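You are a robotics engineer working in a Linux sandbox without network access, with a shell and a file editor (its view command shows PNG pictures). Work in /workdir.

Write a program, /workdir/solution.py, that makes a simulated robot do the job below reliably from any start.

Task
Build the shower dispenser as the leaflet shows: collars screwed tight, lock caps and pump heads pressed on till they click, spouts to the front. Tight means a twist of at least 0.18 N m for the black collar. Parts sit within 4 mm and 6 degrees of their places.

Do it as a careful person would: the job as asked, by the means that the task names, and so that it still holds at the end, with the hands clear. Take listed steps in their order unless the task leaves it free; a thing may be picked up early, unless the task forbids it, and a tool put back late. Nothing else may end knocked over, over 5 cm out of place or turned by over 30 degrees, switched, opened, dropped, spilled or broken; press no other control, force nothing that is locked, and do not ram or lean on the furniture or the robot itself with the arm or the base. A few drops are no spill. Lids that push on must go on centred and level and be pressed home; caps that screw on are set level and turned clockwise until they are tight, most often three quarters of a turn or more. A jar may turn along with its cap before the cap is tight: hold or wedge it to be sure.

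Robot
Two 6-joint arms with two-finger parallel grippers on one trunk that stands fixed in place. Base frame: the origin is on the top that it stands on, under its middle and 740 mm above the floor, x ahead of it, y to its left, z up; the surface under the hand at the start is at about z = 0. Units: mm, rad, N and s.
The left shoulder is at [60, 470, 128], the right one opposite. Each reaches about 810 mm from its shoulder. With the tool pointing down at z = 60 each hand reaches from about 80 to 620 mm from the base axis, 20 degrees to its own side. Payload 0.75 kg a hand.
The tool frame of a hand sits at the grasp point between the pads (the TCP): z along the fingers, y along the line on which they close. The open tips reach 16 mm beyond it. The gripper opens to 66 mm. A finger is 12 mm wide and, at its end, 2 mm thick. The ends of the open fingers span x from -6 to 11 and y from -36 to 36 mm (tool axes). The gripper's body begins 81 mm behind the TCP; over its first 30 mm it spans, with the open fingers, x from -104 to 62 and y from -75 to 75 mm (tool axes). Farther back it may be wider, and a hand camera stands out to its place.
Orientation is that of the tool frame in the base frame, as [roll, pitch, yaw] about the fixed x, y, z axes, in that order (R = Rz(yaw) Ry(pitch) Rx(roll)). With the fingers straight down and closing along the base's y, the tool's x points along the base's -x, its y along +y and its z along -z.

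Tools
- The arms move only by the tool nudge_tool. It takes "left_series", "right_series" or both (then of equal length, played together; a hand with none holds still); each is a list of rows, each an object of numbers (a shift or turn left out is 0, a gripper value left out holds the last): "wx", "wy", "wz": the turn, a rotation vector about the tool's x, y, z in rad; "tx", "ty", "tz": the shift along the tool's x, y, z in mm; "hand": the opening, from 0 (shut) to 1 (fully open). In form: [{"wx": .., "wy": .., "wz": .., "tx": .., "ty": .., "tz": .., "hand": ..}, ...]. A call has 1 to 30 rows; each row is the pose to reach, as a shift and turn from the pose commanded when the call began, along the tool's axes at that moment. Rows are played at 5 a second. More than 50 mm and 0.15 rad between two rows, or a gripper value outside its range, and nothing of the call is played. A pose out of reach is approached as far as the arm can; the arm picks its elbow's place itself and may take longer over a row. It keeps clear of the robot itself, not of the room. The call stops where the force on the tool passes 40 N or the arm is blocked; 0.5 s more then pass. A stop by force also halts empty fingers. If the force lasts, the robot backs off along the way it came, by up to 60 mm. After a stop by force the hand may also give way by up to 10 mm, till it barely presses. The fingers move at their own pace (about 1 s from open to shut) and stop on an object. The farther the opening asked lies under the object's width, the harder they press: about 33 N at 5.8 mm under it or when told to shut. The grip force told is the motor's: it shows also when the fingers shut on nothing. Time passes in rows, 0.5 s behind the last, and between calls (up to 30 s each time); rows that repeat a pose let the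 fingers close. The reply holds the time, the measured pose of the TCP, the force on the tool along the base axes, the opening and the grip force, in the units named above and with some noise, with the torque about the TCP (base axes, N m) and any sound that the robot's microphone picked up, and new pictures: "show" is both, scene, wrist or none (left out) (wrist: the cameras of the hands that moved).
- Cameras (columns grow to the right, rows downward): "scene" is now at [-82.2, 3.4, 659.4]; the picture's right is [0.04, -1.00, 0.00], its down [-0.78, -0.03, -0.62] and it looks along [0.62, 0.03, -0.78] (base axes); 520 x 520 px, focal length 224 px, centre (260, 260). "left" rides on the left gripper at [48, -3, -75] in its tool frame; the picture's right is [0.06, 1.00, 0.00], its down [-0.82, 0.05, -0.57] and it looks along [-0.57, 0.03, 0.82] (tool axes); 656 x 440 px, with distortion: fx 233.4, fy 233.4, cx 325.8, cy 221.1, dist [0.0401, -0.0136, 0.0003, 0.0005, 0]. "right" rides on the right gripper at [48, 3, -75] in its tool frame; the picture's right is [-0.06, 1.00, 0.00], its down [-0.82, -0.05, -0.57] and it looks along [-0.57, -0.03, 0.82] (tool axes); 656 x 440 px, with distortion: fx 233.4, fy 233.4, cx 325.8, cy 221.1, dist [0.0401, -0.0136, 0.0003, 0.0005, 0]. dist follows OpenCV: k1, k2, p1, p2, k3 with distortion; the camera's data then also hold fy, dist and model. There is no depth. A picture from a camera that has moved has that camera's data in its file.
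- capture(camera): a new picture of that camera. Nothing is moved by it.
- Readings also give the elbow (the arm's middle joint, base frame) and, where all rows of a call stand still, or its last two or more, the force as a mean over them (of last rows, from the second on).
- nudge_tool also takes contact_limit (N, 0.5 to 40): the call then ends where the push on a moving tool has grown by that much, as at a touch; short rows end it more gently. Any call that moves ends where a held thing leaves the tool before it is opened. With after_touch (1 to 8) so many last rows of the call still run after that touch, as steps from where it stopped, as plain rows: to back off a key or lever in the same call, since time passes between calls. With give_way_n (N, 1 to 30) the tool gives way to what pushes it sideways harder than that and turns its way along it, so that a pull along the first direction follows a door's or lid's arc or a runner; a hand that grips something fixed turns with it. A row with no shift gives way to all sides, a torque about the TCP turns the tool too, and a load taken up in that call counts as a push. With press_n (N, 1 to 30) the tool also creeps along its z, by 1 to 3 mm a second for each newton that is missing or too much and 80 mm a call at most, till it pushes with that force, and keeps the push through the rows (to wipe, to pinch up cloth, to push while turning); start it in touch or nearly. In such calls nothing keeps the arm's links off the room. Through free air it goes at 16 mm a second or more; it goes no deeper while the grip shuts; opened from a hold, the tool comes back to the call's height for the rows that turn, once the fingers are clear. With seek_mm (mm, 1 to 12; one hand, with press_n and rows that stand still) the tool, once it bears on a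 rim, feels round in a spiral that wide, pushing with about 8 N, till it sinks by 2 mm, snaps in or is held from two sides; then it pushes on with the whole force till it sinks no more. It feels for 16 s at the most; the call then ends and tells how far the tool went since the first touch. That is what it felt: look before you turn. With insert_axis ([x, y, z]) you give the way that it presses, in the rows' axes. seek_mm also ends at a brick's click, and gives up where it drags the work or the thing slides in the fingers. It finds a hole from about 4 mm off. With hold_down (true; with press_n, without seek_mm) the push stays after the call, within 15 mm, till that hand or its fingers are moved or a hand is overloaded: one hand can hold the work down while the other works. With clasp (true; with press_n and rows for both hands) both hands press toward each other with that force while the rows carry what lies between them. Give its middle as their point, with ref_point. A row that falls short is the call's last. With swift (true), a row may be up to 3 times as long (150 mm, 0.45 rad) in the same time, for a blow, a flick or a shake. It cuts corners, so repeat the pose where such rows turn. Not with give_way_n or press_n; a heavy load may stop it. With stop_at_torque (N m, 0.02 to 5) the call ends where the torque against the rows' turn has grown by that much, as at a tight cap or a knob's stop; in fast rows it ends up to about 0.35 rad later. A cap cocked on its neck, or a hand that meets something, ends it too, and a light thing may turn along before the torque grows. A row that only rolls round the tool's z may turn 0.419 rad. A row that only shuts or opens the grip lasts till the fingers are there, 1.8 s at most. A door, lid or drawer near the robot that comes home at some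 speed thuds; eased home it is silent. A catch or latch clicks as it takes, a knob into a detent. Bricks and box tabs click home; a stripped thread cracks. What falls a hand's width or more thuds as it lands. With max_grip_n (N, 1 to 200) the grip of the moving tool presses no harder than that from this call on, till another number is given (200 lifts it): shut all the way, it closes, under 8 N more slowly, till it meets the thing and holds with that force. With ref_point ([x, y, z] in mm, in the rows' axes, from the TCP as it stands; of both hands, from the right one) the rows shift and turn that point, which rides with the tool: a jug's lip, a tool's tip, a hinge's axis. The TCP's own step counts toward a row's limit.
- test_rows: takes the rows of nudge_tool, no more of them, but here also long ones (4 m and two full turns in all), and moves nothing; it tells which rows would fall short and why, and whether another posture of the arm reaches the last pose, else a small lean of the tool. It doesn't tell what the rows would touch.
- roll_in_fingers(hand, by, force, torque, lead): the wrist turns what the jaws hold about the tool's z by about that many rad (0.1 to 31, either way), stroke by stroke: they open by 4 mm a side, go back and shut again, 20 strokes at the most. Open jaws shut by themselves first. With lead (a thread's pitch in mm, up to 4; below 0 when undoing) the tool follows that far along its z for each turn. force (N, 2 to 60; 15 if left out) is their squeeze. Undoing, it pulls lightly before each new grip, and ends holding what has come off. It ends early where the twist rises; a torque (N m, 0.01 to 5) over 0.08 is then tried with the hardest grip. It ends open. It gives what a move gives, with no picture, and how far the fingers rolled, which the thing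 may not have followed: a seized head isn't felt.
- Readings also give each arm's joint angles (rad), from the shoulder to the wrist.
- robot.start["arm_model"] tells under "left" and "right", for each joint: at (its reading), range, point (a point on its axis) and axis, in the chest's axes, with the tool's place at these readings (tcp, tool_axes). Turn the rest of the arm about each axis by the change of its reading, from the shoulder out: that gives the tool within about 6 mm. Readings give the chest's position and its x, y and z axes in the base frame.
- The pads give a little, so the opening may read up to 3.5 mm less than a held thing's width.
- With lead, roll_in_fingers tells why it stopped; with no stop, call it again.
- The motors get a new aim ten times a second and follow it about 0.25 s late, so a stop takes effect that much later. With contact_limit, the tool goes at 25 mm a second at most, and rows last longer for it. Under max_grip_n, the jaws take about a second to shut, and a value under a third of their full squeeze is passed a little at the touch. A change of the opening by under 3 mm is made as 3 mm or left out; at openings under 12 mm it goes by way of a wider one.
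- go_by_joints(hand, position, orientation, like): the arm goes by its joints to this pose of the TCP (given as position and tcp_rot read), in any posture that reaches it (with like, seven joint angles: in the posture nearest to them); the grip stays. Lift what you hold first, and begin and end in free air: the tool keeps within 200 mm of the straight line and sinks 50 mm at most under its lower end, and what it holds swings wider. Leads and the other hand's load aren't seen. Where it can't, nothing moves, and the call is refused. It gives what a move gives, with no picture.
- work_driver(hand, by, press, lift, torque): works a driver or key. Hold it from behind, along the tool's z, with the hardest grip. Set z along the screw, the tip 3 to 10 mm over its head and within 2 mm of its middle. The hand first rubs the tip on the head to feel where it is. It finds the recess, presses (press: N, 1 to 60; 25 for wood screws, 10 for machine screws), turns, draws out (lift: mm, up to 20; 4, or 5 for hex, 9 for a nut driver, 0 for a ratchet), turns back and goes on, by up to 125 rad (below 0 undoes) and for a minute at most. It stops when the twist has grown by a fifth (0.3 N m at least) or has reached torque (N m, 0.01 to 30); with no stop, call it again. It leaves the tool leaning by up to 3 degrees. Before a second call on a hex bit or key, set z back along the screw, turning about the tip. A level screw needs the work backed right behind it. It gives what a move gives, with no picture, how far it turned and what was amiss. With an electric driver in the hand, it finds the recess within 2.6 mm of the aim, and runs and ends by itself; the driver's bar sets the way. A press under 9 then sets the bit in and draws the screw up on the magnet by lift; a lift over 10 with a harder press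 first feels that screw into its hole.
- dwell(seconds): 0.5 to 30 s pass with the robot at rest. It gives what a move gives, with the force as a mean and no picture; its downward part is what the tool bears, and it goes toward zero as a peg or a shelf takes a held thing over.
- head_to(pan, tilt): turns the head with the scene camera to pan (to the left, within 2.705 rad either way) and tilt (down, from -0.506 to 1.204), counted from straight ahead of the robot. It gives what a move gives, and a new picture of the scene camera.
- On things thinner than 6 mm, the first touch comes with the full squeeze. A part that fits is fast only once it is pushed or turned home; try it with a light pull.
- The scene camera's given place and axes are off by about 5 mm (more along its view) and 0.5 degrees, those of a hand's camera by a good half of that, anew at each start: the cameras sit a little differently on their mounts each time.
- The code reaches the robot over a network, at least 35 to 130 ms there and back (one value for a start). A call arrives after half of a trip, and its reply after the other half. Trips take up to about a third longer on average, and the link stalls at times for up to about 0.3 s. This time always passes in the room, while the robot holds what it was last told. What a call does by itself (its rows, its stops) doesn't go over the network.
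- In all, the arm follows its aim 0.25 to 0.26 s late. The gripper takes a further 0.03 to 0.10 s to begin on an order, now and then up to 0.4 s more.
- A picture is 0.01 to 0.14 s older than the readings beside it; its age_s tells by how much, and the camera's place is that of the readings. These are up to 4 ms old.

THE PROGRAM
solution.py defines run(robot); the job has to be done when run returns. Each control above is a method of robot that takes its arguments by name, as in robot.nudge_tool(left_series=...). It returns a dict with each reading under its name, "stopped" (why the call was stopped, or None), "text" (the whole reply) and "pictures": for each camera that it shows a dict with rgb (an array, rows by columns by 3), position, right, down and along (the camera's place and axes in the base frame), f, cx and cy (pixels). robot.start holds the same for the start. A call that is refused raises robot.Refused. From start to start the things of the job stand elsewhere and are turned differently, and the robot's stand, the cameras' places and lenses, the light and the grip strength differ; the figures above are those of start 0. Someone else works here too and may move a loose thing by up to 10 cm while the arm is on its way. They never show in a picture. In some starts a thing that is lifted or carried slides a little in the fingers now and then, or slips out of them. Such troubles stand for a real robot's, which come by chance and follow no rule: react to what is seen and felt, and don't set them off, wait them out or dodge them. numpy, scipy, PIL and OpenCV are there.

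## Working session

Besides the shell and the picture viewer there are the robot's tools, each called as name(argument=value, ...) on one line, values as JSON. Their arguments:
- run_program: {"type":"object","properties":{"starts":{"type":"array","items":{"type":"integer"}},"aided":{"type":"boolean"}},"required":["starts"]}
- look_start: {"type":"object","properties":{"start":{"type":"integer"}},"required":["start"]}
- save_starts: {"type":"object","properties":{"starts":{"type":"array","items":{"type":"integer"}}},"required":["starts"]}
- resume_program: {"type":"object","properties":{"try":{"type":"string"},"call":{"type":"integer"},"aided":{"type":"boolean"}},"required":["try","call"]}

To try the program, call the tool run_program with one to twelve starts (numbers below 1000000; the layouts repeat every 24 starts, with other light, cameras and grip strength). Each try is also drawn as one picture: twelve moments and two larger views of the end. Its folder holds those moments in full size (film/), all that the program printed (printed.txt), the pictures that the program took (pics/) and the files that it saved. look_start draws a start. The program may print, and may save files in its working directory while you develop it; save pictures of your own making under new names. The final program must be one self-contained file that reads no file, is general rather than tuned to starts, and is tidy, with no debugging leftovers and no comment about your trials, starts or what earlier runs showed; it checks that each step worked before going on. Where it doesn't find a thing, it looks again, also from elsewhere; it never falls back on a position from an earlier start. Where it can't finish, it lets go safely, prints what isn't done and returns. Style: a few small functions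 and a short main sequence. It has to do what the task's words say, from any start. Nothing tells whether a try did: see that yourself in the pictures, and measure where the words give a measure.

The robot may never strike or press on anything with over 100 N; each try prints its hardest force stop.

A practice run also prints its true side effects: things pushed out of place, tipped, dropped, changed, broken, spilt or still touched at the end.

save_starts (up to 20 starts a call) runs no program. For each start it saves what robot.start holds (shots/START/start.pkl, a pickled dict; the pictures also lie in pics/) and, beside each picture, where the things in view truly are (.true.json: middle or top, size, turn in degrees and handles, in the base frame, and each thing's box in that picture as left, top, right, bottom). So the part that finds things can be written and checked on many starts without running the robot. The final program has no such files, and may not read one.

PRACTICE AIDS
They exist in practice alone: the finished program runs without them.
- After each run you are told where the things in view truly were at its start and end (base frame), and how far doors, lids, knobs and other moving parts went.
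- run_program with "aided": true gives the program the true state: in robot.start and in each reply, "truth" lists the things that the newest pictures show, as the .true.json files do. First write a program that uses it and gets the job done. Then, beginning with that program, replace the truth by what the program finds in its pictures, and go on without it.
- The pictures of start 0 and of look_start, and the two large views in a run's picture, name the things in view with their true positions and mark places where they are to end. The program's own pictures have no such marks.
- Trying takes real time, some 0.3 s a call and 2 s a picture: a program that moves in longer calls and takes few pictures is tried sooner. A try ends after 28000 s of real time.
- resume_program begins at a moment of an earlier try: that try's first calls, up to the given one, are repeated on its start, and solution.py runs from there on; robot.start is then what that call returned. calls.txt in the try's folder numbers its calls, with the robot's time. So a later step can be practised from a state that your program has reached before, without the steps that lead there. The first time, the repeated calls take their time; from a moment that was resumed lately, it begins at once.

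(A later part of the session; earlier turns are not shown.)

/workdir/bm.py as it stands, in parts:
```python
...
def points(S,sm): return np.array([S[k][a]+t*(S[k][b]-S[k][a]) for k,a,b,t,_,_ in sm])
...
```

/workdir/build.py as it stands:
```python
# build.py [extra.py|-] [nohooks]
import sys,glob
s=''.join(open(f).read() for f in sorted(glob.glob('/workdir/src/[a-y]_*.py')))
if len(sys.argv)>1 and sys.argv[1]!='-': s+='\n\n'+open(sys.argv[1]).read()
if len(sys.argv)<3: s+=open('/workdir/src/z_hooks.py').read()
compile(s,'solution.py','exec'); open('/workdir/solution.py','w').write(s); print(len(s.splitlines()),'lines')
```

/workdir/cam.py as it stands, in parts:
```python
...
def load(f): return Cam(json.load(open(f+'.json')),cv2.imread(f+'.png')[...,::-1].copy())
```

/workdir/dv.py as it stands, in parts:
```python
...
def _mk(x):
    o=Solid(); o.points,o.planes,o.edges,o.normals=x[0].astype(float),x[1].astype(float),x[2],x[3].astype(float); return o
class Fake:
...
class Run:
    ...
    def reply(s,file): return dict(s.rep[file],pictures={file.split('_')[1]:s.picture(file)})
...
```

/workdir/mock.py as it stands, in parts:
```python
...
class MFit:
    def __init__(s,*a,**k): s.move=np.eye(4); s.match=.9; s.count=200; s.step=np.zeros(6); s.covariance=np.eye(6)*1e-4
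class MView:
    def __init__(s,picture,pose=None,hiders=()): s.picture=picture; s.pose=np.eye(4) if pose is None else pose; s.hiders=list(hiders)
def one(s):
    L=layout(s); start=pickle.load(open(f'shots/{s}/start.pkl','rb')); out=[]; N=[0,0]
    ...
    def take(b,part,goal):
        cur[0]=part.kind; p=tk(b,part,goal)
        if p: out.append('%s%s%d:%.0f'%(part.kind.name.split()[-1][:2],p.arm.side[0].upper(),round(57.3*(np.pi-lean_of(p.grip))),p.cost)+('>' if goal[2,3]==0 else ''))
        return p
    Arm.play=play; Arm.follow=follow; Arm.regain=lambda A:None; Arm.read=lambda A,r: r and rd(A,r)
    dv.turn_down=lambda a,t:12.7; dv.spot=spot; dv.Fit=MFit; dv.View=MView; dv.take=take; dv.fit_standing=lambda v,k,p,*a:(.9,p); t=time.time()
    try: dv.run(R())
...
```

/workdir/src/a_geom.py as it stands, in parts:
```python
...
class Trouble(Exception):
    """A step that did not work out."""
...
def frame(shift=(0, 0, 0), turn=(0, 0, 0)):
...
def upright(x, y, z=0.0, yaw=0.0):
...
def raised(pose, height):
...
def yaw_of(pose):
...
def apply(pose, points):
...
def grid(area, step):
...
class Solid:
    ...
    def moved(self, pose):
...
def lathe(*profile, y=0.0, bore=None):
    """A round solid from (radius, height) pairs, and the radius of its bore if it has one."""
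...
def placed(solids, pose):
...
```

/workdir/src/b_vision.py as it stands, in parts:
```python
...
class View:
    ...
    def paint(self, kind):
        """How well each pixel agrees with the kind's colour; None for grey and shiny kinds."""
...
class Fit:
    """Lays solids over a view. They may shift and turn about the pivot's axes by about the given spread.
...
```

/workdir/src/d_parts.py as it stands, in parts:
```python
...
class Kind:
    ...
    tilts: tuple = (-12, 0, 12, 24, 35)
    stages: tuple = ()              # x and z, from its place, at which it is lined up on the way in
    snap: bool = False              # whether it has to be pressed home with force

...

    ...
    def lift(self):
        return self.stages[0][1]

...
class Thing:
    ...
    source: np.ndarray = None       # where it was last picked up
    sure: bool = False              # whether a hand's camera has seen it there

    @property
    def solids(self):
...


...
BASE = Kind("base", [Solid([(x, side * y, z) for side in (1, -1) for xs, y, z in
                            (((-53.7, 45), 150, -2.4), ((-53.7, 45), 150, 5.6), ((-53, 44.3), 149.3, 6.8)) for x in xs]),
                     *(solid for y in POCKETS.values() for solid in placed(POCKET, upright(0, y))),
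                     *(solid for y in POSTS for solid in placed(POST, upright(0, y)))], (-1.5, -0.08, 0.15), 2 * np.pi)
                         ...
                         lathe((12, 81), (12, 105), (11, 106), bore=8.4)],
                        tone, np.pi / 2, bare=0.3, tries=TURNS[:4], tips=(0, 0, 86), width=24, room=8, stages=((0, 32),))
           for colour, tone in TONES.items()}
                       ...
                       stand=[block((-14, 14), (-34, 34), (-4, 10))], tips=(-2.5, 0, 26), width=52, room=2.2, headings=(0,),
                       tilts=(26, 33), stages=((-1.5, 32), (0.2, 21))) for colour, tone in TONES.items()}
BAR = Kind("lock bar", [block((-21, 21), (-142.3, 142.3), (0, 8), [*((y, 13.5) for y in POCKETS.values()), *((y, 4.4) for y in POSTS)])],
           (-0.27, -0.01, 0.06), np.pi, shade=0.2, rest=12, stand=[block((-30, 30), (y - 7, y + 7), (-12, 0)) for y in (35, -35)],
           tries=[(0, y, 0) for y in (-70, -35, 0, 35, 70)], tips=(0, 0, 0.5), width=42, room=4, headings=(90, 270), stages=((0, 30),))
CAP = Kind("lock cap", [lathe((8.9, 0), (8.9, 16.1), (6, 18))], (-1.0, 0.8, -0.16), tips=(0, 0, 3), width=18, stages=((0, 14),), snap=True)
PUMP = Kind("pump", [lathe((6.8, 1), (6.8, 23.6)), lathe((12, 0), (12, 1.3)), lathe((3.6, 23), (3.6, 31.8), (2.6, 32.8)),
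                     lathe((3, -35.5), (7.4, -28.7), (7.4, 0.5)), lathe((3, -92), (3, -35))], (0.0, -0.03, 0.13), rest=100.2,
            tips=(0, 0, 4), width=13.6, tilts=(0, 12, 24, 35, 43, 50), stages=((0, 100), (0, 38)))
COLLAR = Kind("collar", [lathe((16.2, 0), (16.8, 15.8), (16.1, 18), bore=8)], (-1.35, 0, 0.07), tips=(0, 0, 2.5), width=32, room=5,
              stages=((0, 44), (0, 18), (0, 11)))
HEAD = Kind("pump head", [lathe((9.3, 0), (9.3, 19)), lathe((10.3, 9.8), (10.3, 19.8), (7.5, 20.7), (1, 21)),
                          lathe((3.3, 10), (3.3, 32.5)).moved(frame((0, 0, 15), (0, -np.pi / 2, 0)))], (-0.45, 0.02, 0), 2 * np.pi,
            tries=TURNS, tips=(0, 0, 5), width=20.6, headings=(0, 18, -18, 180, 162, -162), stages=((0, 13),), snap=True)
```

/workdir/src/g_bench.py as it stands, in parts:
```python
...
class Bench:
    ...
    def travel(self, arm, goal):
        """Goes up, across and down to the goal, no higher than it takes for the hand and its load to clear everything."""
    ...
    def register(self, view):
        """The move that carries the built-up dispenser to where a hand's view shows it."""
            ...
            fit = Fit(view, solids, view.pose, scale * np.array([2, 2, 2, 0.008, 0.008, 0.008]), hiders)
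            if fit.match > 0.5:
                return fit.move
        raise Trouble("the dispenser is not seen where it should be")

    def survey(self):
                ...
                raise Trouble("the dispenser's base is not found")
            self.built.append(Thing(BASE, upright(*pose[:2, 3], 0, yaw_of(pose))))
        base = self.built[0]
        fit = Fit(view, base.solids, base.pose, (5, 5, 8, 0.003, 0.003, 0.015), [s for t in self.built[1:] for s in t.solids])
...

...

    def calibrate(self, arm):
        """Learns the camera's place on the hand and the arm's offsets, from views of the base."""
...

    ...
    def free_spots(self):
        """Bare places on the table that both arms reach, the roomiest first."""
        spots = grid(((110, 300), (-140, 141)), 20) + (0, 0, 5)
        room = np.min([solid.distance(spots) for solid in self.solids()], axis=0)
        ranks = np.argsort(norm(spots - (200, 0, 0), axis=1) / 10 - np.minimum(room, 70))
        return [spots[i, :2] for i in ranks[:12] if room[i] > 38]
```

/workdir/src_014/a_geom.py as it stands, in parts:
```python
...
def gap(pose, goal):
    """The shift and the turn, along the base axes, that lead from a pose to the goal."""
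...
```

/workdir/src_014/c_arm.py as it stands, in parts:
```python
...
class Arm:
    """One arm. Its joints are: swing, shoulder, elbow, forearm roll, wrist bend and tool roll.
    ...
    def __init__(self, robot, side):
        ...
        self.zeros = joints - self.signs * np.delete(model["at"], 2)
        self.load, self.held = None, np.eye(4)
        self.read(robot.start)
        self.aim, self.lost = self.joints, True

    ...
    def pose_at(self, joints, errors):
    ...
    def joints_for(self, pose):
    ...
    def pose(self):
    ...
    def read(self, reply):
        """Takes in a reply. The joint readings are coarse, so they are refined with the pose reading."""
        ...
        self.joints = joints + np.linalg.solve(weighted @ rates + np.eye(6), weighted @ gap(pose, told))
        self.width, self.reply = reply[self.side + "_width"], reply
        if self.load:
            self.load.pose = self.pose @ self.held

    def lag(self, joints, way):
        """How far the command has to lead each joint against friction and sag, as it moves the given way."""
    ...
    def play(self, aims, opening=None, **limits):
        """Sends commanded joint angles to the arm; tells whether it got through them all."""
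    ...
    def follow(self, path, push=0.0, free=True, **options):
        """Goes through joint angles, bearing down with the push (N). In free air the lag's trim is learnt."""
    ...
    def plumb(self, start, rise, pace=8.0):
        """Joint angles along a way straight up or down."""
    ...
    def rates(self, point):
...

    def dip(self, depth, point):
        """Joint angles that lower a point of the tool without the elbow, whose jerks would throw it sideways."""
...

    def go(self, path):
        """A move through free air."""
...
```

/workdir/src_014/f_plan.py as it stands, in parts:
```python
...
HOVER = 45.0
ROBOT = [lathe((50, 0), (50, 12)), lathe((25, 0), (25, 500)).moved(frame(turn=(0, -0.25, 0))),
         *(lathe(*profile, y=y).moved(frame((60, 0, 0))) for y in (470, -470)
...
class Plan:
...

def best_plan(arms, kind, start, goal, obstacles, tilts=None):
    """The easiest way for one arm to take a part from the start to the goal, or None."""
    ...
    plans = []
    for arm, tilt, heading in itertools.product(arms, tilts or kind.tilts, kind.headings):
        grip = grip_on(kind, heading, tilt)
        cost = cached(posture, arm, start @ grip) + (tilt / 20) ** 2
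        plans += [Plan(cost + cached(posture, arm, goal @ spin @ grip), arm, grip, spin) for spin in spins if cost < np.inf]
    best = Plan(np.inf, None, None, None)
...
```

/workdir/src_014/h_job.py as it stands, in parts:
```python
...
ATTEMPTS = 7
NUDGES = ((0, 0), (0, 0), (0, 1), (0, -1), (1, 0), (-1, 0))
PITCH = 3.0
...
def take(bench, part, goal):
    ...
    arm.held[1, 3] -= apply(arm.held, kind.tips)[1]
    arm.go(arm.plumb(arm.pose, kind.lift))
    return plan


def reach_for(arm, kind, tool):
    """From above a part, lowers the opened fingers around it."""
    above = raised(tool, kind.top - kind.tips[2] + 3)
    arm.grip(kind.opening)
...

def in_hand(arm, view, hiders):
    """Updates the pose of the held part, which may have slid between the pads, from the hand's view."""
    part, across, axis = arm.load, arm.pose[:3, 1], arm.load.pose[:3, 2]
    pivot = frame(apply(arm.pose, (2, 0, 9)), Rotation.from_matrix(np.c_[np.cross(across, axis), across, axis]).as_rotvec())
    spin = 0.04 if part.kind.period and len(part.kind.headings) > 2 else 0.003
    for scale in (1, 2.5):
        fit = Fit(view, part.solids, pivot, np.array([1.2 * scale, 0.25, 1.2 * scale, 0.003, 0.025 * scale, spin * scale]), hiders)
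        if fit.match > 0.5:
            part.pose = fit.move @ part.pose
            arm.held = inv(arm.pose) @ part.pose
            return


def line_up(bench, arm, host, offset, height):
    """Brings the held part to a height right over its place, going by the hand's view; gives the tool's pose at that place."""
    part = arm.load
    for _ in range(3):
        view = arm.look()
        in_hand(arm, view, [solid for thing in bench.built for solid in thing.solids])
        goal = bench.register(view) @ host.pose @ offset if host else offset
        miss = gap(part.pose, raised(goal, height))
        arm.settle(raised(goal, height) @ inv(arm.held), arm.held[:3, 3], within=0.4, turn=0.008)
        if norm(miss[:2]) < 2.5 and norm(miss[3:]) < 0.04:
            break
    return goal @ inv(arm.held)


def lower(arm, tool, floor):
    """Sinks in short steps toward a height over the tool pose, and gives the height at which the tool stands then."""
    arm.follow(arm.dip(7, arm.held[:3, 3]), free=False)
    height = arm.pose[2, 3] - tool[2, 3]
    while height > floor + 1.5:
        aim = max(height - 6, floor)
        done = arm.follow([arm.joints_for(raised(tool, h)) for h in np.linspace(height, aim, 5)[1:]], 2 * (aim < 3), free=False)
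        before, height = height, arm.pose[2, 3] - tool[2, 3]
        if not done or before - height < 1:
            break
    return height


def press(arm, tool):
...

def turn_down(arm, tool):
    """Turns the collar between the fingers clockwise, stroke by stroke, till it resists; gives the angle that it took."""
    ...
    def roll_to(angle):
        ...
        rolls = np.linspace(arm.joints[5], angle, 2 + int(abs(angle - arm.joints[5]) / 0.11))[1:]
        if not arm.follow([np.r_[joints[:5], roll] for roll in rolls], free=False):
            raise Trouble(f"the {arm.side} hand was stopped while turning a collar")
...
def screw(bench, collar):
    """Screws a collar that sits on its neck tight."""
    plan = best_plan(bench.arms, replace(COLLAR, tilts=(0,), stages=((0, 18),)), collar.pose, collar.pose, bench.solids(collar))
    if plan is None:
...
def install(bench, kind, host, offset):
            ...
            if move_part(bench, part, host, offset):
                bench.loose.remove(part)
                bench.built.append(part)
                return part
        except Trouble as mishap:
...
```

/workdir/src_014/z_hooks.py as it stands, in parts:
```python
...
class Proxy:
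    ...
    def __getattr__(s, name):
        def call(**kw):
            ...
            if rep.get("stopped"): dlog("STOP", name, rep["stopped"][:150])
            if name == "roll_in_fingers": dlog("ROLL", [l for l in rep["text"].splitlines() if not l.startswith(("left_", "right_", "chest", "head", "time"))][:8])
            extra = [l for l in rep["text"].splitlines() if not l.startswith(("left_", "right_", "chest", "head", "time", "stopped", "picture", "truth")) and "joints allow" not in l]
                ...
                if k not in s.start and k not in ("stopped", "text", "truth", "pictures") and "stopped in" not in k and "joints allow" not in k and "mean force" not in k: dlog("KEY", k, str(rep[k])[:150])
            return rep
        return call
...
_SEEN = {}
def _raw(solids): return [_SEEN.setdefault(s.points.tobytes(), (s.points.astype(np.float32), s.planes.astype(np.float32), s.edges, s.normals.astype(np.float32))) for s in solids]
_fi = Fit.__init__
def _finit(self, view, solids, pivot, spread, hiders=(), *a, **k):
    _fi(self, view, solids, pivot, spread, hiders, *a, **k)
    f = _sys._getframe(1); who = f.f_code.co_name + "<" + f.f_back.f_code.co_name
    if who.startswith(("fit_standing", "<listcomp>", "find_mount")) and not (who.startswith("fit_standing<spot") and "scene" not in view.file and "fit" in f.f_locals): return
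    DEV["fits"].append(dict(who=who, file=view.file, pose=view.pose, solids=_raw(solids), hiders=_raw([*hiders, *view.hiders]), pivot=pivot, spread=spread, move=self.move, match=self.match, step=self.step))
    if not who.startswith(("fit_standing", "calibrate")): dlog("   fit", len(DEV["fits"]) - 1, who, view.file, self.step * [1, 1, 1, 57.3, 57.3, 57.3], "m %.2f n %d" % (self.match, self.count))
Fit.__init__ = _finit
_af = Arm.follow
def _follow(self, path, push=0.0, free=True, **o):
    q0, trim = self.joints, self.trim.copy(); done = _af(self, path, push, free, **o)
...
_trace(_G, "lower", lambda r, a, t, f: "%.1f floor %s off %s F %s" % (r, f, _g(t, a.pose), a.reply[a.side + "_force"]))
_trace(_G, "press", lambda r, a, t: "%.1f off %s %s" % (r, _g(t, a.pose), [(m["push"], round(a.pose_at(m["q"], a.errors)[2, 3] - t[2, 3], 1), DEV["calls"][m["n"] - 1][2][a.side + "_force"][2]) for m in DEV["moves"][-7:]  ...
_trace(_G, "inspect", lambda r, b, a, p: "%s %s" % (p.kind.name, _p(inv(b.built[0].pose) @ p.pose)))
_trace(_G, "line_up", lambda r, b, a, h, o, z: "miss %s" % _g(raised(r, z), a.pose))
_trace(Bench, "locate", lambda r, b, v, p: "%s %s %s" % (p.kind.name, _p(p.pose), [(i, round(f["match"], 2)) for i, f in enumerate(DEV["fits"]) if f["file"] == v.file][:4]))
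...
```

View /workdir/v/a.png

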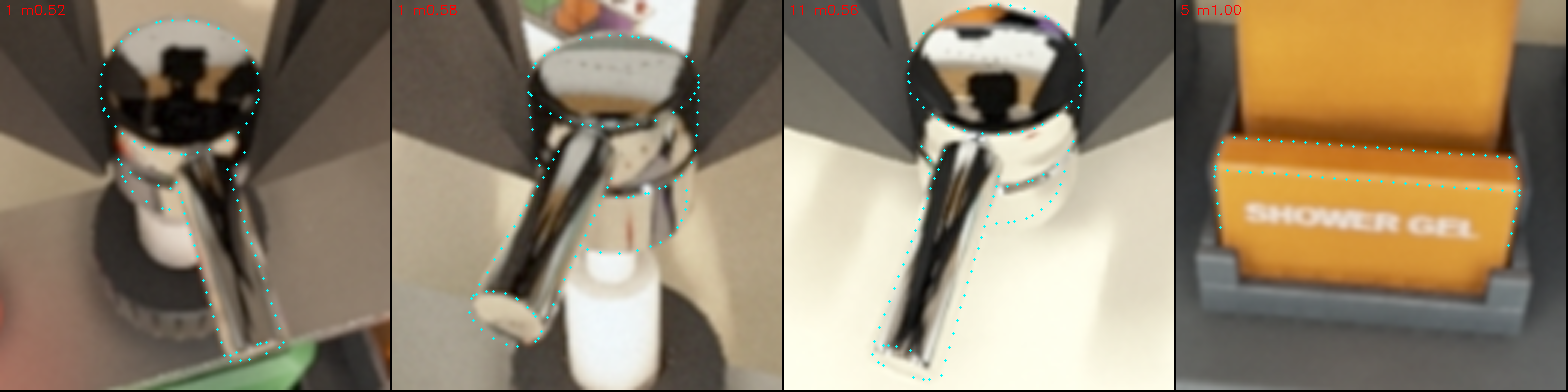

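```bash
cd /workdir && python3 - <<'E'
import re
def sub(f,a,b,n=1):
    s=open(f).read(); assert s.count(a)>=1,(f,a); open(f,'w').write(s.replace(a,b) if n==0 else s.replace(a,b,n))
f='src/c_arm.py'
sub(f,'''        self.load, self.held = None, np.eye(4)
''','''        self.load, self.held, self.sounds = None, np.eye(4), ""
''')
sub(f,'''        self.width, self.reply = reply[self.side + "_width"], reply
''','''        self.width, self.reply = reply[self.side + "_width"], reply
        self.sounds += reply.get("heard", "")
''')
s=open(f).read(); a=s.index('    def dip(self'); b=s.index('    def go(self')
s=s[:a]+'''    def arc(self, point):
        """How the shoulder alone moves a point of the tool, for each mm that it sinks."""
        rate = self.rates(point)[:3, 1]
        return rate / -rate[2]

    def dip(self, depth):
        """Lowers the hand by the shoulder alone, as the jerks of the other joints would throw it sideways."""
        self.way[1] = 1
        start = self.joints[1] + self.lag(self.joints, self.way)[1]
        turns = np.linspace(0, -depth / self.rates((0, 0, 0))[2, 1], 8)[1:]
        return self.play([np.r_[self.aim[0], start + turn, self.aim[2:]] for turn in turns])

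'''+s[b:]
open(f,'w').write(s)
f='src/d_parts.py'
sub(f,'''    stages: tuple = ()              # x and z, from its place, at which it is lined up on the way in
''','''    rises: tuple = (0,)             # of the fingertips over their usual height
    stages: tuple = ()              # x and z, from its place, at which it passes a rim on the way in
    slack: float = 3.5              # how high over its place it may be let go
''')
sub(f,'return self.stages[0][1]','return self.stages[0][1] + 10')
sub(f,'''    sure: bool = False              # whether a hand's camera has seen it there
''','''    sure: bool = False              # whether a hand's camera has seen it there
    stack: list = None              # once built in: itself and the things that shift with it
''')
sub(f,'stages=((0, 32),))','stages=((0, 27.3),))')
sub(f,'stages=((-1.5, 32), (0.2, 21))','stages=((-1.5, 27.3), (0.2, 17.1))')
sub(f,'tips=(0, 0, 0.5), width=42, room=4, headings=(90, 270), stages=((0, 30),))','tips=(0, 0, -3), width=42, room=5, headings=(90, 270),\n           stages=((0, 24.3),), slack=8)')
sub(f,'tips=(0, 0, 3), width=18, stages=((0, 14),), snap=True)','tips=(0, 0, 4), width=18, rises=(0, 5),\n           stages=((0, 10),), snap=True)')
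sub(f,'tips=(0, 0, 4), width=13.6, tilts=(0, 12, 24, 35, 43, 50), stages=((0, 100), (0, 38)))','tips=(0, 0, 7), width=13.6, tilts=(0, 12, 24, 35, 43, 50), stages=((0, 92), (0, 33)))')
sub(f,'tips=(0, 0, 2.5), width=32, room=5,\n              stages=((0, 44), (0, 18), (0, 11)))','tips=(0, 0, 3), width=32, room=5,\n              rises=(0, 6), stages=((0, 38.8), (0, 15), (0, 6.5)))')
sub(f,'stages=((0, 13),), snap=True)','rises=(0, 4), stages=((0, 8.8),), snap=True)')
f='src/f_plan.py'
sub(f,'lathe((25, 0), (25, 500))','lathe((40, 0), (40, 500))')
sub(f,'''    for arm, tilt, heading in itertools.product(arms, tilts or kind.tilts, kind.headings):
        grip = grip_on(kind, heading, tilt)
        cost = cached(posture, arm, start @ grip) + (tilt / 20) ** 2
''','''    for arm, tilt, heading, rise in itertools.product(arms, kind.tilts, kind.headings, kind.rises):
        grip = raised(grip_on(kind, heading, tilt), rise)
        cost = cached(posture, arm, start @ grip) + (tilt / 20) ** 2 + rise / 2
''')
sub(f,'goal, obstacles, tilts=None)','goal, obstacles)')
f='src/g_bench.py'
sub(f,'''            if fit.match > 0.5:
                return fit.move
        raise Trouble("the dispenser is not seen where it should be")
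''','''            if fit.match > 0.58 - 0.06 * scale:
                return fit.move
        raise Trouble("the dispenser is not seen where it should be")

    def seat(self, view, part, host, offset):
        """Where a hand's view shows the held part's place, going by the host's outline close to it."""
        move = self.register(view)
        goal = move @ host.pose @ offset
        guides = [solid for thing in host.stack for solid in placed(thing.solids, move)]
        hiders = [solid for thing in self.built if thing not in host.stack for solid in placed(thing.solids, move)]
        fit = Fit(view, guides, goal, (1.5, 1.5, 0.2, 1e-4, 1e-4, 1e-4), part.solids + hiders, near=part.kind.solids[0].moved(goal))
        if fit.match < 0.55 or fit.count < 25:
            return goal
        for thing in host.stack if host.kind is not BASE else ():
            thing.pose = inv(move) @ fit.move @ move @ thing.pose
        return fit.move @ goal
''')
sub(f,'''            self.built.append(Thing(BASE, upright(*pose[:2, 3], 0, yaw_of(pose))))
''','''            self.fasten(Thing(BASE, upright(*pose[:2, 3], 0, yaw_of(pose))))
''')
sub(f,'''    def calibrate(self, arm):''','''    def fasten(self, part, host=None):
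        """Counts a part as built in. All that is on one bottle shifts together."""
        part.stack = host.stack if host and host.kind is not BASE else []
        part.stack.append(part)
        self.built.append(part)
        self.loose = [thing for thing in self.loose if thing is not part]

    def calibrate(self, arm):''')
sub(f,'grid(((110, 300), (-140, 141)), 20)','grid(((150, 300), (-140, 141)), 20)')
f='src/h_job.py'
sub(f,'NUDGES = ((0, 0), (0, 0), (0, 1), (0, -1), (1, 0), (-1, 0))','GAP = 4.5           # over a rim, at which a part is lined up\nNUDGES = ((0, 0), (0, 0), (0.9, 0), (-0.9, 0), (0, 0.8), (0, -0.8), (1.8, 0), (-1.8, 0))')
sub(f,'''    arm.go(arm.plumb(arm.pose, kind.lift))
    return plan
''','''    arm.go(arm.plumb(arm.pose, kind.lift))
    if not in_hand(arm, arm.look(), bench.solids(part)):
        arm.follow(arm.plumb(arm.pose, -kind.lift), free=False)
        let_go(arm, kind)
        raise Trouble(f"the {kind.name} does not lie in the fingers as it should")
    return plan
''')
s=open(f).read(); a=s.index('def in_hand('); b=s.index('def turn_down(')
s=s[:a]+'''def in_hand(arm, view, hiders):
    """Updates the pose of the held part, which may have slid between the pads; tells whether the view shows it."""
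    part, across, axis = arm.load, arm.pose[:3, 1], arm.load.pose[:3, 2]
    pivot = frame(apply(arm.pose, (2, 0, 9)), Rotation.from_matrix(np.c_[np.cross(across, axis), across, axis]).as_rotvec())
    spin = 0.04 if part.kind.period and len(part.kind.headings) > 2 else 0.003
    spreads = (1.2, 0.25, 1.2, 0.003, 0.01, spin), (3, 0.25, 3, 0.003, 0.05, 2 * spin)
    near, far = (Fit(view, part.solids, pivot, spread, hiders, view.paint(part.kind)) for spread in spreads)
    fit = far if far.match > near.match + 0.08 else near
    if fit.match < 0.35 or fit.fill < 0.18:
        return False
    part.pose = fit.move @ part.pose
    arm.held = inv(arm.pose) @ part.pose
    return True


def line_up(bench, arm, host, offset, height, bias):
    """Brings the held part to a height over its place, going by the hand's view; gives the tool's pose at that place."""
    part = arm.load
    for _ in range(4):
        view = arm.look()
        in_hand(arm, view, [solid for thing in bench.built for solid in thing.solids])
        goal = upright(*bias) @ (bench.seat(view, part, host, offset) if host else offset)
        above = upright(*(-GAP * arm.arc(arm.held[:3, 3])[:2]), height) @ goal
        miss = gap(part.pose, above)
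        arm.settle(above @ inv(arm.held), arm.held[:3, 3], within=0.4, turn=0.008)
        if norm(miss[:2]) < 1.2 and abs(miss[2]) < 3 and norm(miss[3:]) < 0.03:
            break
    return goal @ inv(arm.held)


def lower(arm, tool, floor):
    """Sinks in short steps toward a height over the tool pose, and gives the height at which the tool stands then."""
    arm.sounds = ""
    done = arm.dip(GAP + 3)
    height = arm.pose[2, 3] - tool[2, 3]
    while done and height > floor + 1.5 and "snap" not in arm.sounds:
        aim = max(height - 6, floor)
        done = arm.follow([arm.joints_for(raised(tool, h)) for h in np.linspace(height, aim, 5)[1:]], 2 * (aim < 3), free=False)
        before, height = height, arm.pose[2, 3] - tool[2, 3]
        done = done and before - height > 1
    return height


def press(arm, tool):
    """Bears down harder and harder till the part clicks; tells whether it did."""
    for push in (6, 11, 15, 19, 23):
        here = raised(tool, arm.pose[2, 3] - tool[2, 3] - 1)
        if "snap" in arm.sounds or not arm.follow([arm.joints_for(here)] * 3, push, free=False):
            break
    return "snap" in arm.sounds


def pass_rim(bench, arm, host, offset, rim, floor):
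    """Lowers the held part past a rim; tells whether it got down to the floor, both being heights over its place.

    Where it catches, it is lifted and tried again a little to the side. The camera judges distance worst, so
    a touch that comes too early or too late also shifts the next try along the line of sight.
    """
    kind, error = arm.load.kind, 0.0
    for along, across in NUDGES:
        sight = (arm.pose @ arm.mount)[:3, 3] - arm.load.pose[:3, 3]
        bias = sight * error / sight[2] + apply(upright(0, 0, 0, np.arctan2(sight[1], sight[0])), (along, across, 0))
        tool = line_up(bench, arm, host, offset, rim + GAP, bias)
        left = lower(arm, tool, floor)
        if left < rim + 1.5 and press(arm, tool) if host and kind.snap else left < max(floor, 0) + kind.slack:
            return True
        error += (left - rim) * (1.5 < abs(left - rim) < 6)
        arm.follow(arm.plumb(arm.pose, rim + GAP + 3 - arm.pose[2, 3] + tool[2, 3]), free=False)
        arm.regain()
    return False


def put(bench, arm, host, offset):
    """Sets the held part into its place at an offset from the host, or with no host onto the table, and lets go."""
    part, kind = arm.load, arm.load.kind
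    stages = kind.stages if host else ((0, kind.stages[0][1] if offset[2, 3] > 3 else 4),)
    bench.travel(arm, raised(host.pose @ offset if host else offset, stages[0][1] + 10) @ inv(arm.held))
    for (x, rim), floor in zip(stages, [*(rim + GAP for _, rim in stages[1:]), -2]):
        if not pass_rim(bench, arm, host, offset @ upright(x, 0), rim, floor):
            arm.go(arm.plumb(arm.pose, stages[0][1] - rim + 5))
            raise Trouble(f"the {kind.name} does not go into its place")
    let_go(arm, kind)
    part.pose = host.pose @ offset if host else offset


def inspect(bench, arm, part):
    """Checks and updates the pose of a part on the dispenser by the hand's view; gives the move to where it shows."""
    view, kind = arm.look(), part.kind
    move = bench.register(view)
    view.pose, view.hiders = inv(move) @ view.pose, placed(view.hiders, inv(move))
    fit = Fit(view, part.solids, part.pose, (1, 1, 1.5, 0.01, 0.01, 0.04 if kind.period else 1e-4), bench.solids(part), view.paint(kind))
    if fit.match < 0.3 or fit.fill < 0.35:
        raise Trouble(f"the {kind.name} is not seen in its place")
    part.pose = fit.move @ part.pose
    return move


'''+s[b:]
open(f,'w').write(s)
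sub(f,'''        if not arm.follow([np.r_[joints[:5], roll] for roll in rolls], free=False):''','''        if not arm.follow([np.r_[joints[:5], roll] for roll in rolls], 3 * (arm.width < COLLAR.width + 2), free=False):''')
sub(f,'replace(COLLAR, tilts=(0,), stages=((0, 18),))','replace(COLLAR, tilts=(0,), stages=((0, 8),))')
sub(f,'''                bench.loose.remove(part)
                bench.built.append(part)
''','''                bench.fasten(part, host)
''')
f='src/z_hooks.py'
s=open(f).read()
a=s.index('            if name == "roll_in_fingers"'); b=s.index('            return rep')
s=s[:a]+'''            if "heard" in rep: dlog("HEARD", rep["heard"])
            if "out of reach" in rep["text"]: dlog("REACH", [l for l in rep["text"].splitlines() if "out of reach" in l])
'''+s[b:]
s=s.replace('''def _raw(solids): return [_SEEN.setdefault(s.points.tobytes(), (s.points.astype(np.float32), s.planes.astype(np.float32), s.edges, s.normals.astype(np.float32)))''','''def _raw(solids): return [_SEEN.setdefault(s.points.tobytes(), (s.points.astype(np.float32), s.planes.astype(np.float32), s.edges, s.normals.astype(np.float32), s.bores))''')
a=s.index('    f = _sys._getframe(1); who'); b=s.index('Fit.__init__ = _finit')
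s=s[:a]+'''    f = _sys._getframe(1)
    while f.f_code.co_name in ("<genexpr>", "<listcomp>"): f = f.f_back
    who = f.f_code.co_name + "<" + f.f_back.f_code.co_name
    if who.startswith("find_mount") or who.startswith("fitted") and (f.f_locals["share"] == 1 or "scene" in view.file or self.match < 0.4): return
    DEV["fits"].append(dict(who=who, file=view.file, pose=view.pose, solids=_raw(solids), hiders=_raw([*hiders, *view.hiders]), pivot=pivot, spread=spread, move=self.move, match=self.match, step=self.step, fill=self.fill, count=self.count))
    if not who.startswith(("fitted", "calibrate")): dlog("   fit", len(DEV["fits"]) - 1, who, view.file, self.step * [1, 1, 1, 57.3, 57.3, 57.3], "m %.2f n %d f %.2f" % (self.match, self.count, self.fill))
'''+s[b:]
s=s.replace('''_trace(_G, "press", lambda r, a, t: "%.1f off %s %s" % (r, _g(t, a.pose), [(m["push"], round(a.pose_at(m["q"], a.errors)[2, 3] - t[2, 3], 1), DEV["calls"][m["n"] - 1][2][a.side + "_force"][2]) for m in DEV["moves"][-7:] if m["who"] == "press"]))''','''_trace(_G, "press", lambda r, a, t: "%s off %s %s" % (r, _g(t, a.pose), " ".join("%d:%.1f" % (m["push"], a.pose_at(m["q"], a.errors)[2, 3] - t[2, 3]) for m in DEV["moves"][-5:] if m["who"] == "press")))''')
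s=s.replace('''_trace(_G, "line_up", lambda r, b, a, h, o, z: "miss %s" % _g(raised(r, z), a.pose))''','''_trace(_G, "line_up", lambda r, b, a, h, o, z, bias: "%s z %.1f bias %s miss %s" % (a.load.kind.name, z, bias, _g(raised(r, z) @ a.held, a.load.pose)))
_trace(_G, "pass_rim", lambda r, *a: r)''')
open(f,'w').write(s)
sub('dv.py','o.points,o.planes,o.edges,o.normals=x[0].astype(float),x[1].astype(float),x[2],x[3].astype(float); return o','o.points,o.planes,o.edges,o.normals=x[0].astype(float),x[1].astype(float),x[2],x[3].astype(float); o.bores=x[4] if len(x)>4 else []; return o')
f='mock.py'
sub(f,'s.covariance=np.eye(6)*1e-4','s.covariance=np.eye(6)*1e-4; s.fill=1')
sub(f,'s.hiders=list(hiders)','s.hiders=list(hiders)\n    def paint(s,k): return None')
sub(f,'dv.turn_down=lambda','dv.press=lambda a,t:True; Arm.dip=lambda A,d:follow(A,A.plumb(A.pose,-d)); dv.turn_down=lambda')
E
grep -n "tilts=" src/*.py | cut -c1-140 | head; export OMP_NUM_THREADS=1 OPENBLAS_NUM_THREADS=1; time python3 mock.py 2>&1 | cut -c1-260
```

```text
src/d_parts.py:78:                       tilts=(26, 33), stages=((-1.5, 27.3), (0.2, 17.1))) for colour, tone in TONES.items()}
src/d_parts.py:87:            tips=(0, 0, 7), width=13.6, tilts=(0, 12, 24, 35, 43, 50), stages=((0, 92), (0, 33)))
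src/h_job.py:190:    plan = best_plan(bench.arms, replace(COLLAR, tilts=(0,), stages=((0, 8),)), collar.pose, collar.pose, bench.solids(coll
0 20s [517, 3279] boL24:2 boR24:2 boL0:0 plL26:11 plL26:11 plL26:9 baL0:4 caL0:2 caR0:2 puR35:5 puR12:3 puR0:1 coR24:3 coR12:1 coR0:1 heL12:2 heR12:4 heR12:1
1 20s [517, 3258] boL12:0 boL0:0 boL0:0 plL26:11 plL26:10 plL26:8 baL0:4 caL0:2 caR0:2 puR43:8 puR24:4 puR12:2 coL24:2 coR24:2 coR0:1 heL0:1 heR24:5 heR0:3
3 19s [517, 3260] boL12:0 boL0:0 boL0:0 plL26:11 plL26:10 plL26:8 baL0:4 caL0:2 caR0:2 puR43:8 puR24:4 puR12:2 coR35:6 coR24:9 coR0:1 heL0:1 heR24:5 heR0:1
2 22s [573, 3684] boR0:0 boL12:0> boR0:0 boL35:4 plR26:11 plL26:8> plR26:9 plL26:5> plR26:9 baR12:4 caR12:2 caR0:2 puR0:1 puR0:1 puR0:1 coR24:4 coR0:1 coR0:1 heR12:4 heR12:3 heR0:0
5 7s [150, 1121] boL24:2 boL12:0 boR0:0 plL26:12 plL26:12 !! no hand can get at the purple name plate
4 20s [551, 3372] boR35:5 boR12:1 boR0:0 plL26:12 plL26:8> plR26:9 plL26:5> plR26:9 baR24:6 caR0:2 caR0:2 puR0:2 puR0:1 puR0:1 coR24:5 coR0:1 coR0:1 heR0:2 heR12:6 heR12:1
6 19s [517, 3316] boL24:2 boL12:1 boR24:1 plL26:11 plL26:11 plL26:9 baL0:4 caL12:2 caR0:2 puR35:5 puR12:3 puR0:1 coR24:4 coR12:1 coR0:1 heR35:8 heR12:4 heR0:2
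7 18s [535, 3326] boL12:0 boL0:0 boL0:0 plL26:11 plL26:10 plL26:8 baL0:4 caL0:2 caR0:2 puR43:8 puR24:4 puR12:2 coL24:3 coR24:2 coR12:1 heR12:1> heL12:2 heR24:6 heR0:1
8 20s [537, 3483] boL12:0 boL0:0 boL0:0 plL26:11 plL26:10 plL26:8 baL0:4 caL0:2 caR0:2 puR43:8 puR24:4 puR12:2 coR35:8 coR24:2 coR0:1 heL0:3 heR12:3> heL12:2 heR0:1
9 18s [517, 3253] boL12:1 boL0:0 boL0:0 plL26:11 plL26:10 plL26:8 baL0:4 caL0:2 caR0:2 puR43:8 puR24:4 puR12:2 coL12:1 coR24:2 coR0:1 heL35:8 heR24:5 heR0:1
10 25s [589, 3781] boL0:0> boR12:1 boR0:0 boL12:1 plL26:11 plL26:8> plR26:9 plL26:5> plR26:9 baL24:7 caR12:2 caR0:2 puR12:2 puR0:1 puR0:1 coR12:1 coR12:1 coR0:1 heR35:14> heR0:2 heR12:2 heR12:3
11 20s [537, 3452] boL12:0 boL0:0 boL0:0 plL26:11 plL26:10 plL26:8 baL0:4 caL0:2 caR12:2 puR43:8 puR24:4 puR12:2 coR35:7 coR24:2 coR12:1 heL35:9 heR12:3> heL12:2 heR0:1
12 21s [555, 3644] boL12:0 boL0:0 boL0:0 plL26:11 plL26:10 plL26:8 baL0:4 caL12:2 caR0:2 puR43:8 puR24:4 puR12:2 coR35:6 coR24:2 coR0:1 heR0:3> heL12:2 heR12:2> heL12:2 heR12:3
13 18s [533, 3227] boL35:4 boL12:2 boL0:0 plL26:11 plL26:11 plL26:5> plR26:9 baL12:5 caL12:3 caR0:2 puR24:3 puR12:2 puR0:1 coR12:1 coR0:1 coR0:1 heR12:4 heR0:1 heR0:1
14 19s [551, 3351] boR24:2 boL35:5 boL24:2 plL26:12 plL26:8> plR26:9 plL26:5> plR26:9 baR24:6 caR0:2 caR0:2 puR0:2 puR0:1 puR0:1 coR24:3 coR0:1 coR0:1 heR12:1 heR12:3 heR12:4
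15 20s [517, 3313] boL12:1 boL0:0 boL0:0 plL26:11 plL26:10 plL26:8 baL0:4 caL0:2 caR0:2 puR43:8 puR24:4 puR12:2 coR35:13 coR24:2 coR0:1 heL12:1 heR24:4 heR0:1
16 20s [555, 3597] boL35:4 boR0:0 boL0:0 plL26:11 plL26:11 plL26:5> plR26:9 baL12:5 caL12:2 caR0:2 puR24:3 puR12:2 puR0:1 coR12:1 coR12:1 coR0:1 heR12:2> heL12:2 heR0:2 heR12:5
17 21s [535, 3342] boL12:0 boL0:0 boL0:0 plL26:11 plL26:10 plL26:8 baL0:4 caL0:2 caR0:2 puR43:8 puR24:4 puR12:2 coR12:2> coL0:0 coR24:2 coR0:1 heL12:2 heR24:4 heR0:1
18 20s [533, 3334] boL24:1 boL12:0 boL24:1 plL26:11 plL26:11 plL26:9 baL0:4 caL0:2 caR0:2 puR35:5 puR12:3 puR0:1 coR24:3 coR12:2 coR12:1 heR12:3> heL12:2 heR12:3 heR12:2
19 21s [557, 3626] boL12:0 boR24:2 boL12:1 plL26:11 plL26:10 plL26:8 baL0:4 caL0:2 caR0:2 puR43:8 puR24:4 puR12:2 coL35:5 coR24:2 coR0:1 heR12:2> heL12:2 heR12:2> heL12:2 heR0:1
20 20s [539, 3563] boL12:0 boL0:0 boR35:3 plL26:11 plL26:10 plL26:8 baL0:4 caL0:2 caR0:2 puR43:8 puR24:4 puR12:2 coR35:7 coR24:2 coR0:1 heL12:2 heR12:2> heL12:2 heR12:3
21 19s [517, 3253] boL12:0 boL0:0 boL0:0 plL26:11 plL26:10 plL26:8 baL0:4 caL0:2 caR0:2 puR43:8 puR24:4 puR12:2 coR35:7 coR24:2 coR0:1 heL12:3 heR24:5 heR0:3
23 19s [533, 3280] boL35:4 boL12:1 boL0:0 plL26:11 plL26:11 plL26:5> plR26:9 baL12:5 caL12:3 caR0:2 puR24:3 puR12:2 puR0:1 coR12:7 coR0:1 coR0:1 heR12:3 heR0:1 heR0:0
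22 24s [553, 3595] boL12:1 boL0:0 boL0:0 plL26:11 plL26:10 plL26:8 baL0:4 caL0:2 caR12:2 puR43:8 puR24:4 puR12:2 coR0:7> coL0:0 coR24:3 coR12:1 heR0:2> heL12:2 heL12:5 heR12:3
real	4m4.203s
user	7m52.624s
sys	0m2.902s
```

```bash
cd /workdir && export OMP_NUM_THREADS=1 OPENBLAS_NUM_THREADS=1; grep -h -m2 "robot's body" runs/014_start5/dev.txt | cut -c1-330; python3 - <<'E'
import pickle
D=pickle.load(open('runs/014_start5/dev.pkl','rb'))
for i,(n,k,r) in enumerate(D['calls']):
    if "robot's body" in r['text']: print(i,[x for x in k if 'series' in x],r['left_position'],r['left_tcp_rot'],r['left_elbow'],r['right_position'],r['right_tcp_rot'],r['right_elbow'])
E
sed -i 's/grid(((150, 300), (-140, 141)), 20)/grid(((120, 300), (-140, 141)), 20)/; s/for i in ranks\[:12\] if room/for i in ranks[:20] if room/' src/g_bench.py
sed -i "s/+('>' if goal\[2,3\]==0 else ''))/+('>%d,%d'%(*goal[:2,3],) if goal[2,3]==0 else ''))/" mock.py; python3 mock.py 5 2 10 4 | cut -c1-300
```

```text
[268 534] TEXT ["left hand out of reach, approached as far as the arm can: row 21 (row 21: the arm would meet the robot's body; short by 6.0 mm and 0.0 rad)"]
[268 534] KEY left hand out of reach, approached as far as the arm can row 21 (row 21: the arm would meet the robot's body; short by 6.0 mm and 0.0 rad)
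267 ['left_series'] [104.5, -66.1, 76.7] [3.123, 0.508, 3.141] [35.9, 224.1, 308.0] [325.7, -500.9, 258.3] [3.04, -0.007, 2.96] [29.9, -464.0, 432.1]
297 ['left_series'] [102.9, -66.4, 80.5] [3.123, 0.508, 3.133] [35.1, 223.9, 309.0] [325.7, -500.9, 258.3] [3.04, -0.007, 2.96] [29.9, -464.0, 432.1]
328 ['left_series'] [104.9, -64.0, 78.2] [3.117, 0.513, 3.129] [35.9, 224.9, 310.2] [325.7, -500.9, 258.3] [3.04, -0.007, 2.96] [29.9, -464.0, 432.1]
5 21s [535, 3386] boL24:2 boL12:0 boR0:0 plL26:12 plL26:12 plL26:7>120,-60 plR26:10 baL12:4 caR12:2 caR0:2 puR12:2 puR0:1 puR0:1 coR24:6 coR12:1 coR12:1 heR12:1 heR12:2 heR0:1
2 23s [573, 3684] boR0:0 boL12:0>140,0 boR0:0 boL35:4 plR26:11 plL26:8>140,0 plR26:9 plL26:5>140,0 plR26:9 baR12:4 caR12:2 caR0:2 puR0:1 puR0:1 puR0:1 coR24:4 coR0:1 coR0:1 heR12:4 heR12:3 heR0:0
4 20s [551, 3374] boR35:5 boR12:1 boR0:0 plL26:12 plL26:8>140,0 plR26:9 plL26:5>140,0 plR26:9 baR24:6 caR0:2 caR0:2 puR0:2 puR0:1 puR0:1 coR24:5 coR0:1 coR0:1 heR0:2 heR12:6 heR12:1
10 25s [589, 3784] boL0:0>140,80 boR12:1 boR0:0 boL12:1 plL26:11 plL26:8>200,-40 plR26:9 plL26:5>200,-40 plR26:9 baL24:7 caR12:2 caR0:2 puR12:2 puR0:1 puR0:1 coR12:1 coR12:1 coR0:1 heR35:10>180,20 heR0:2 heR12:2 heR12:3
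```

```bash
cd /workdir && export OMP_NUM_THREADS=1 OPENBLAS_NUM_THREADS=1; cat > t53.py <<'E'
from dv import *
for name in ('014_start5','014_start1','014_start3','014_start8','014_start11'):
    D=pickle.load(open(f'runs/{name}/dev.pkl','rb')); st=D['start']; out=[]
    A={s:Arm(Fake(st),s) for s in('left','right')}
    for i,(n,k,r) in enumerate(D['calls']):
        for s,a in A.items():
            if s+'_series' in k:
                a.read(r); out.append((clearances(a,a.pose,a.width,ROBOT[:2])[1:].min(),i,s,"robot's body" in r['text']))
    out.sort(); print(name,[(round(float(c)),i,s[0],b) for c,i,s,b in out[:8]])
E
python3 t53.py
```

```text
014_start5 [(-7, 297, 'l', True), (-7, 328, 'l', True), (-6, 267, 'l', True), (31, 111, 'r', False), (31, 110, 'r', False), (36, 109, 'r', False), (37, 108, 'r', False), (37, 112, 'r', False)]
014_start1 [(58, 1038, 'l', False), (59, 1039, 'l', False), (59, 1040, 'l', False), (59, 1037, 'l', False), (62, 1035, 'l', False), (62, 1036, 'l', False), (63, 1041, 'l', False), (63, 1034, 'l', False)]
014_start3 [(97, 308, 'r', False), (98, 306, 'r', False), (98, 305, 'r', False), (98, 310, 'r', False), (98, 309, 'r', False), (99, 311, 'r', False), (99, 307, 'r', False), (99, 272, 'l', False)]
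014_start8 [(91, 352, 'l', False), (91, 353, 'l', False), (91, 354, 'l', False), (92, 351, 'l', False), (100, 355, 'l', False), (104, 350, 'l', False), (112, 348, 'l', False), (112, 347, 'l', False)]
014_start11 [(68, 1219, 'l', False), (68, 1218, 'l', False), (69, 403, 'r', False), (69, 404, 'r', False), (70, 1204, 'r', False), (70, 1205, 'r', False), (70, 1207, 'r', False), (70, 1206, 'r', False)]
```

```bash
cd /workdir && export OMP_NUM_THREADS=1 OPENBLAS_NUM_THREADS=1; cat t23.py | head -40; time python3 t23.py 0.46 1 2 4 5 014_start14 2>&1 | cut -c1-250 | tail -20; python3 build.py
```

```text
from dv import *
import dv
from multiprocessing import Pool
def one(a):
    n,sp=a; dv.SPOKE=sp
    if isinstance(n,str): r=Run(n); f=[k for k in r.P if 'scene' in k][1]; v=View(r.picture(f)); s=int(n.split('start')[1])%24
    else: v=View(pic(f'shots/{n}/pics/000_scene')); s=n
    th=json.load(open(f'shots/{s}/pics/000_scene.true.json'))['things']; known=list(ROBOT); out=[]
    for kind in [BASE,*LAID_OUT]:
        sc,p=spot(v,kind,known)
        if p is None: out.append(kind.name.split()[-1]+'-'); continue
        if kind is BASE:
            f=Fit(v,placed(kind.solids,p),p,(3,3,8,.003,.003,.01)); p=f.move@p; v.pose=raised(v.pose,-p[2,3]); p=raised(p,-p[2,3]); P=max([t['centre'] for t in th if 'tube' in t['name']],key=lambda p:p[1]); off=p[:2,3]-(P[0]-99.5,P[1]+244)
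            if norm(off)>20 or sc<.5: out.append('BASE%d/%d'%(100*sc,norm(off)))
        known+=placed(kind.solids,p); w=kind.name.split()
        T=[t['centre'] for t in th if all(x in t['name'] for x in w)] if kind is not RACK else [t['centre'] for t in th if 'tube' in t['name']]
        e=min(norm(np.array(T)[:,:2]+off-apply(p,(-11*(kind is HEAD),0,0))[:2],axis=1)) if T else 0
        if e>18: out.append(w[-1]+'%d'%e)
    return '%s:%s'%(n,','.join(out)) if out else ''
if __name__=='__main__':
    cv2.setNumThreads(1)
    for sp in sys.argv[1].split(','):
        r=Pool(2).map(one,[(a if '_' in a else int(a),float(sp)) for a in sys.argv[2:]]); print(sp,' '.join(r))
0.46 1:bottle21,plate255,head19  4:head1012 5:plate20 
1310 lines
real	1m13.800s
user	1m52.151s
sys	0m9.531s
```

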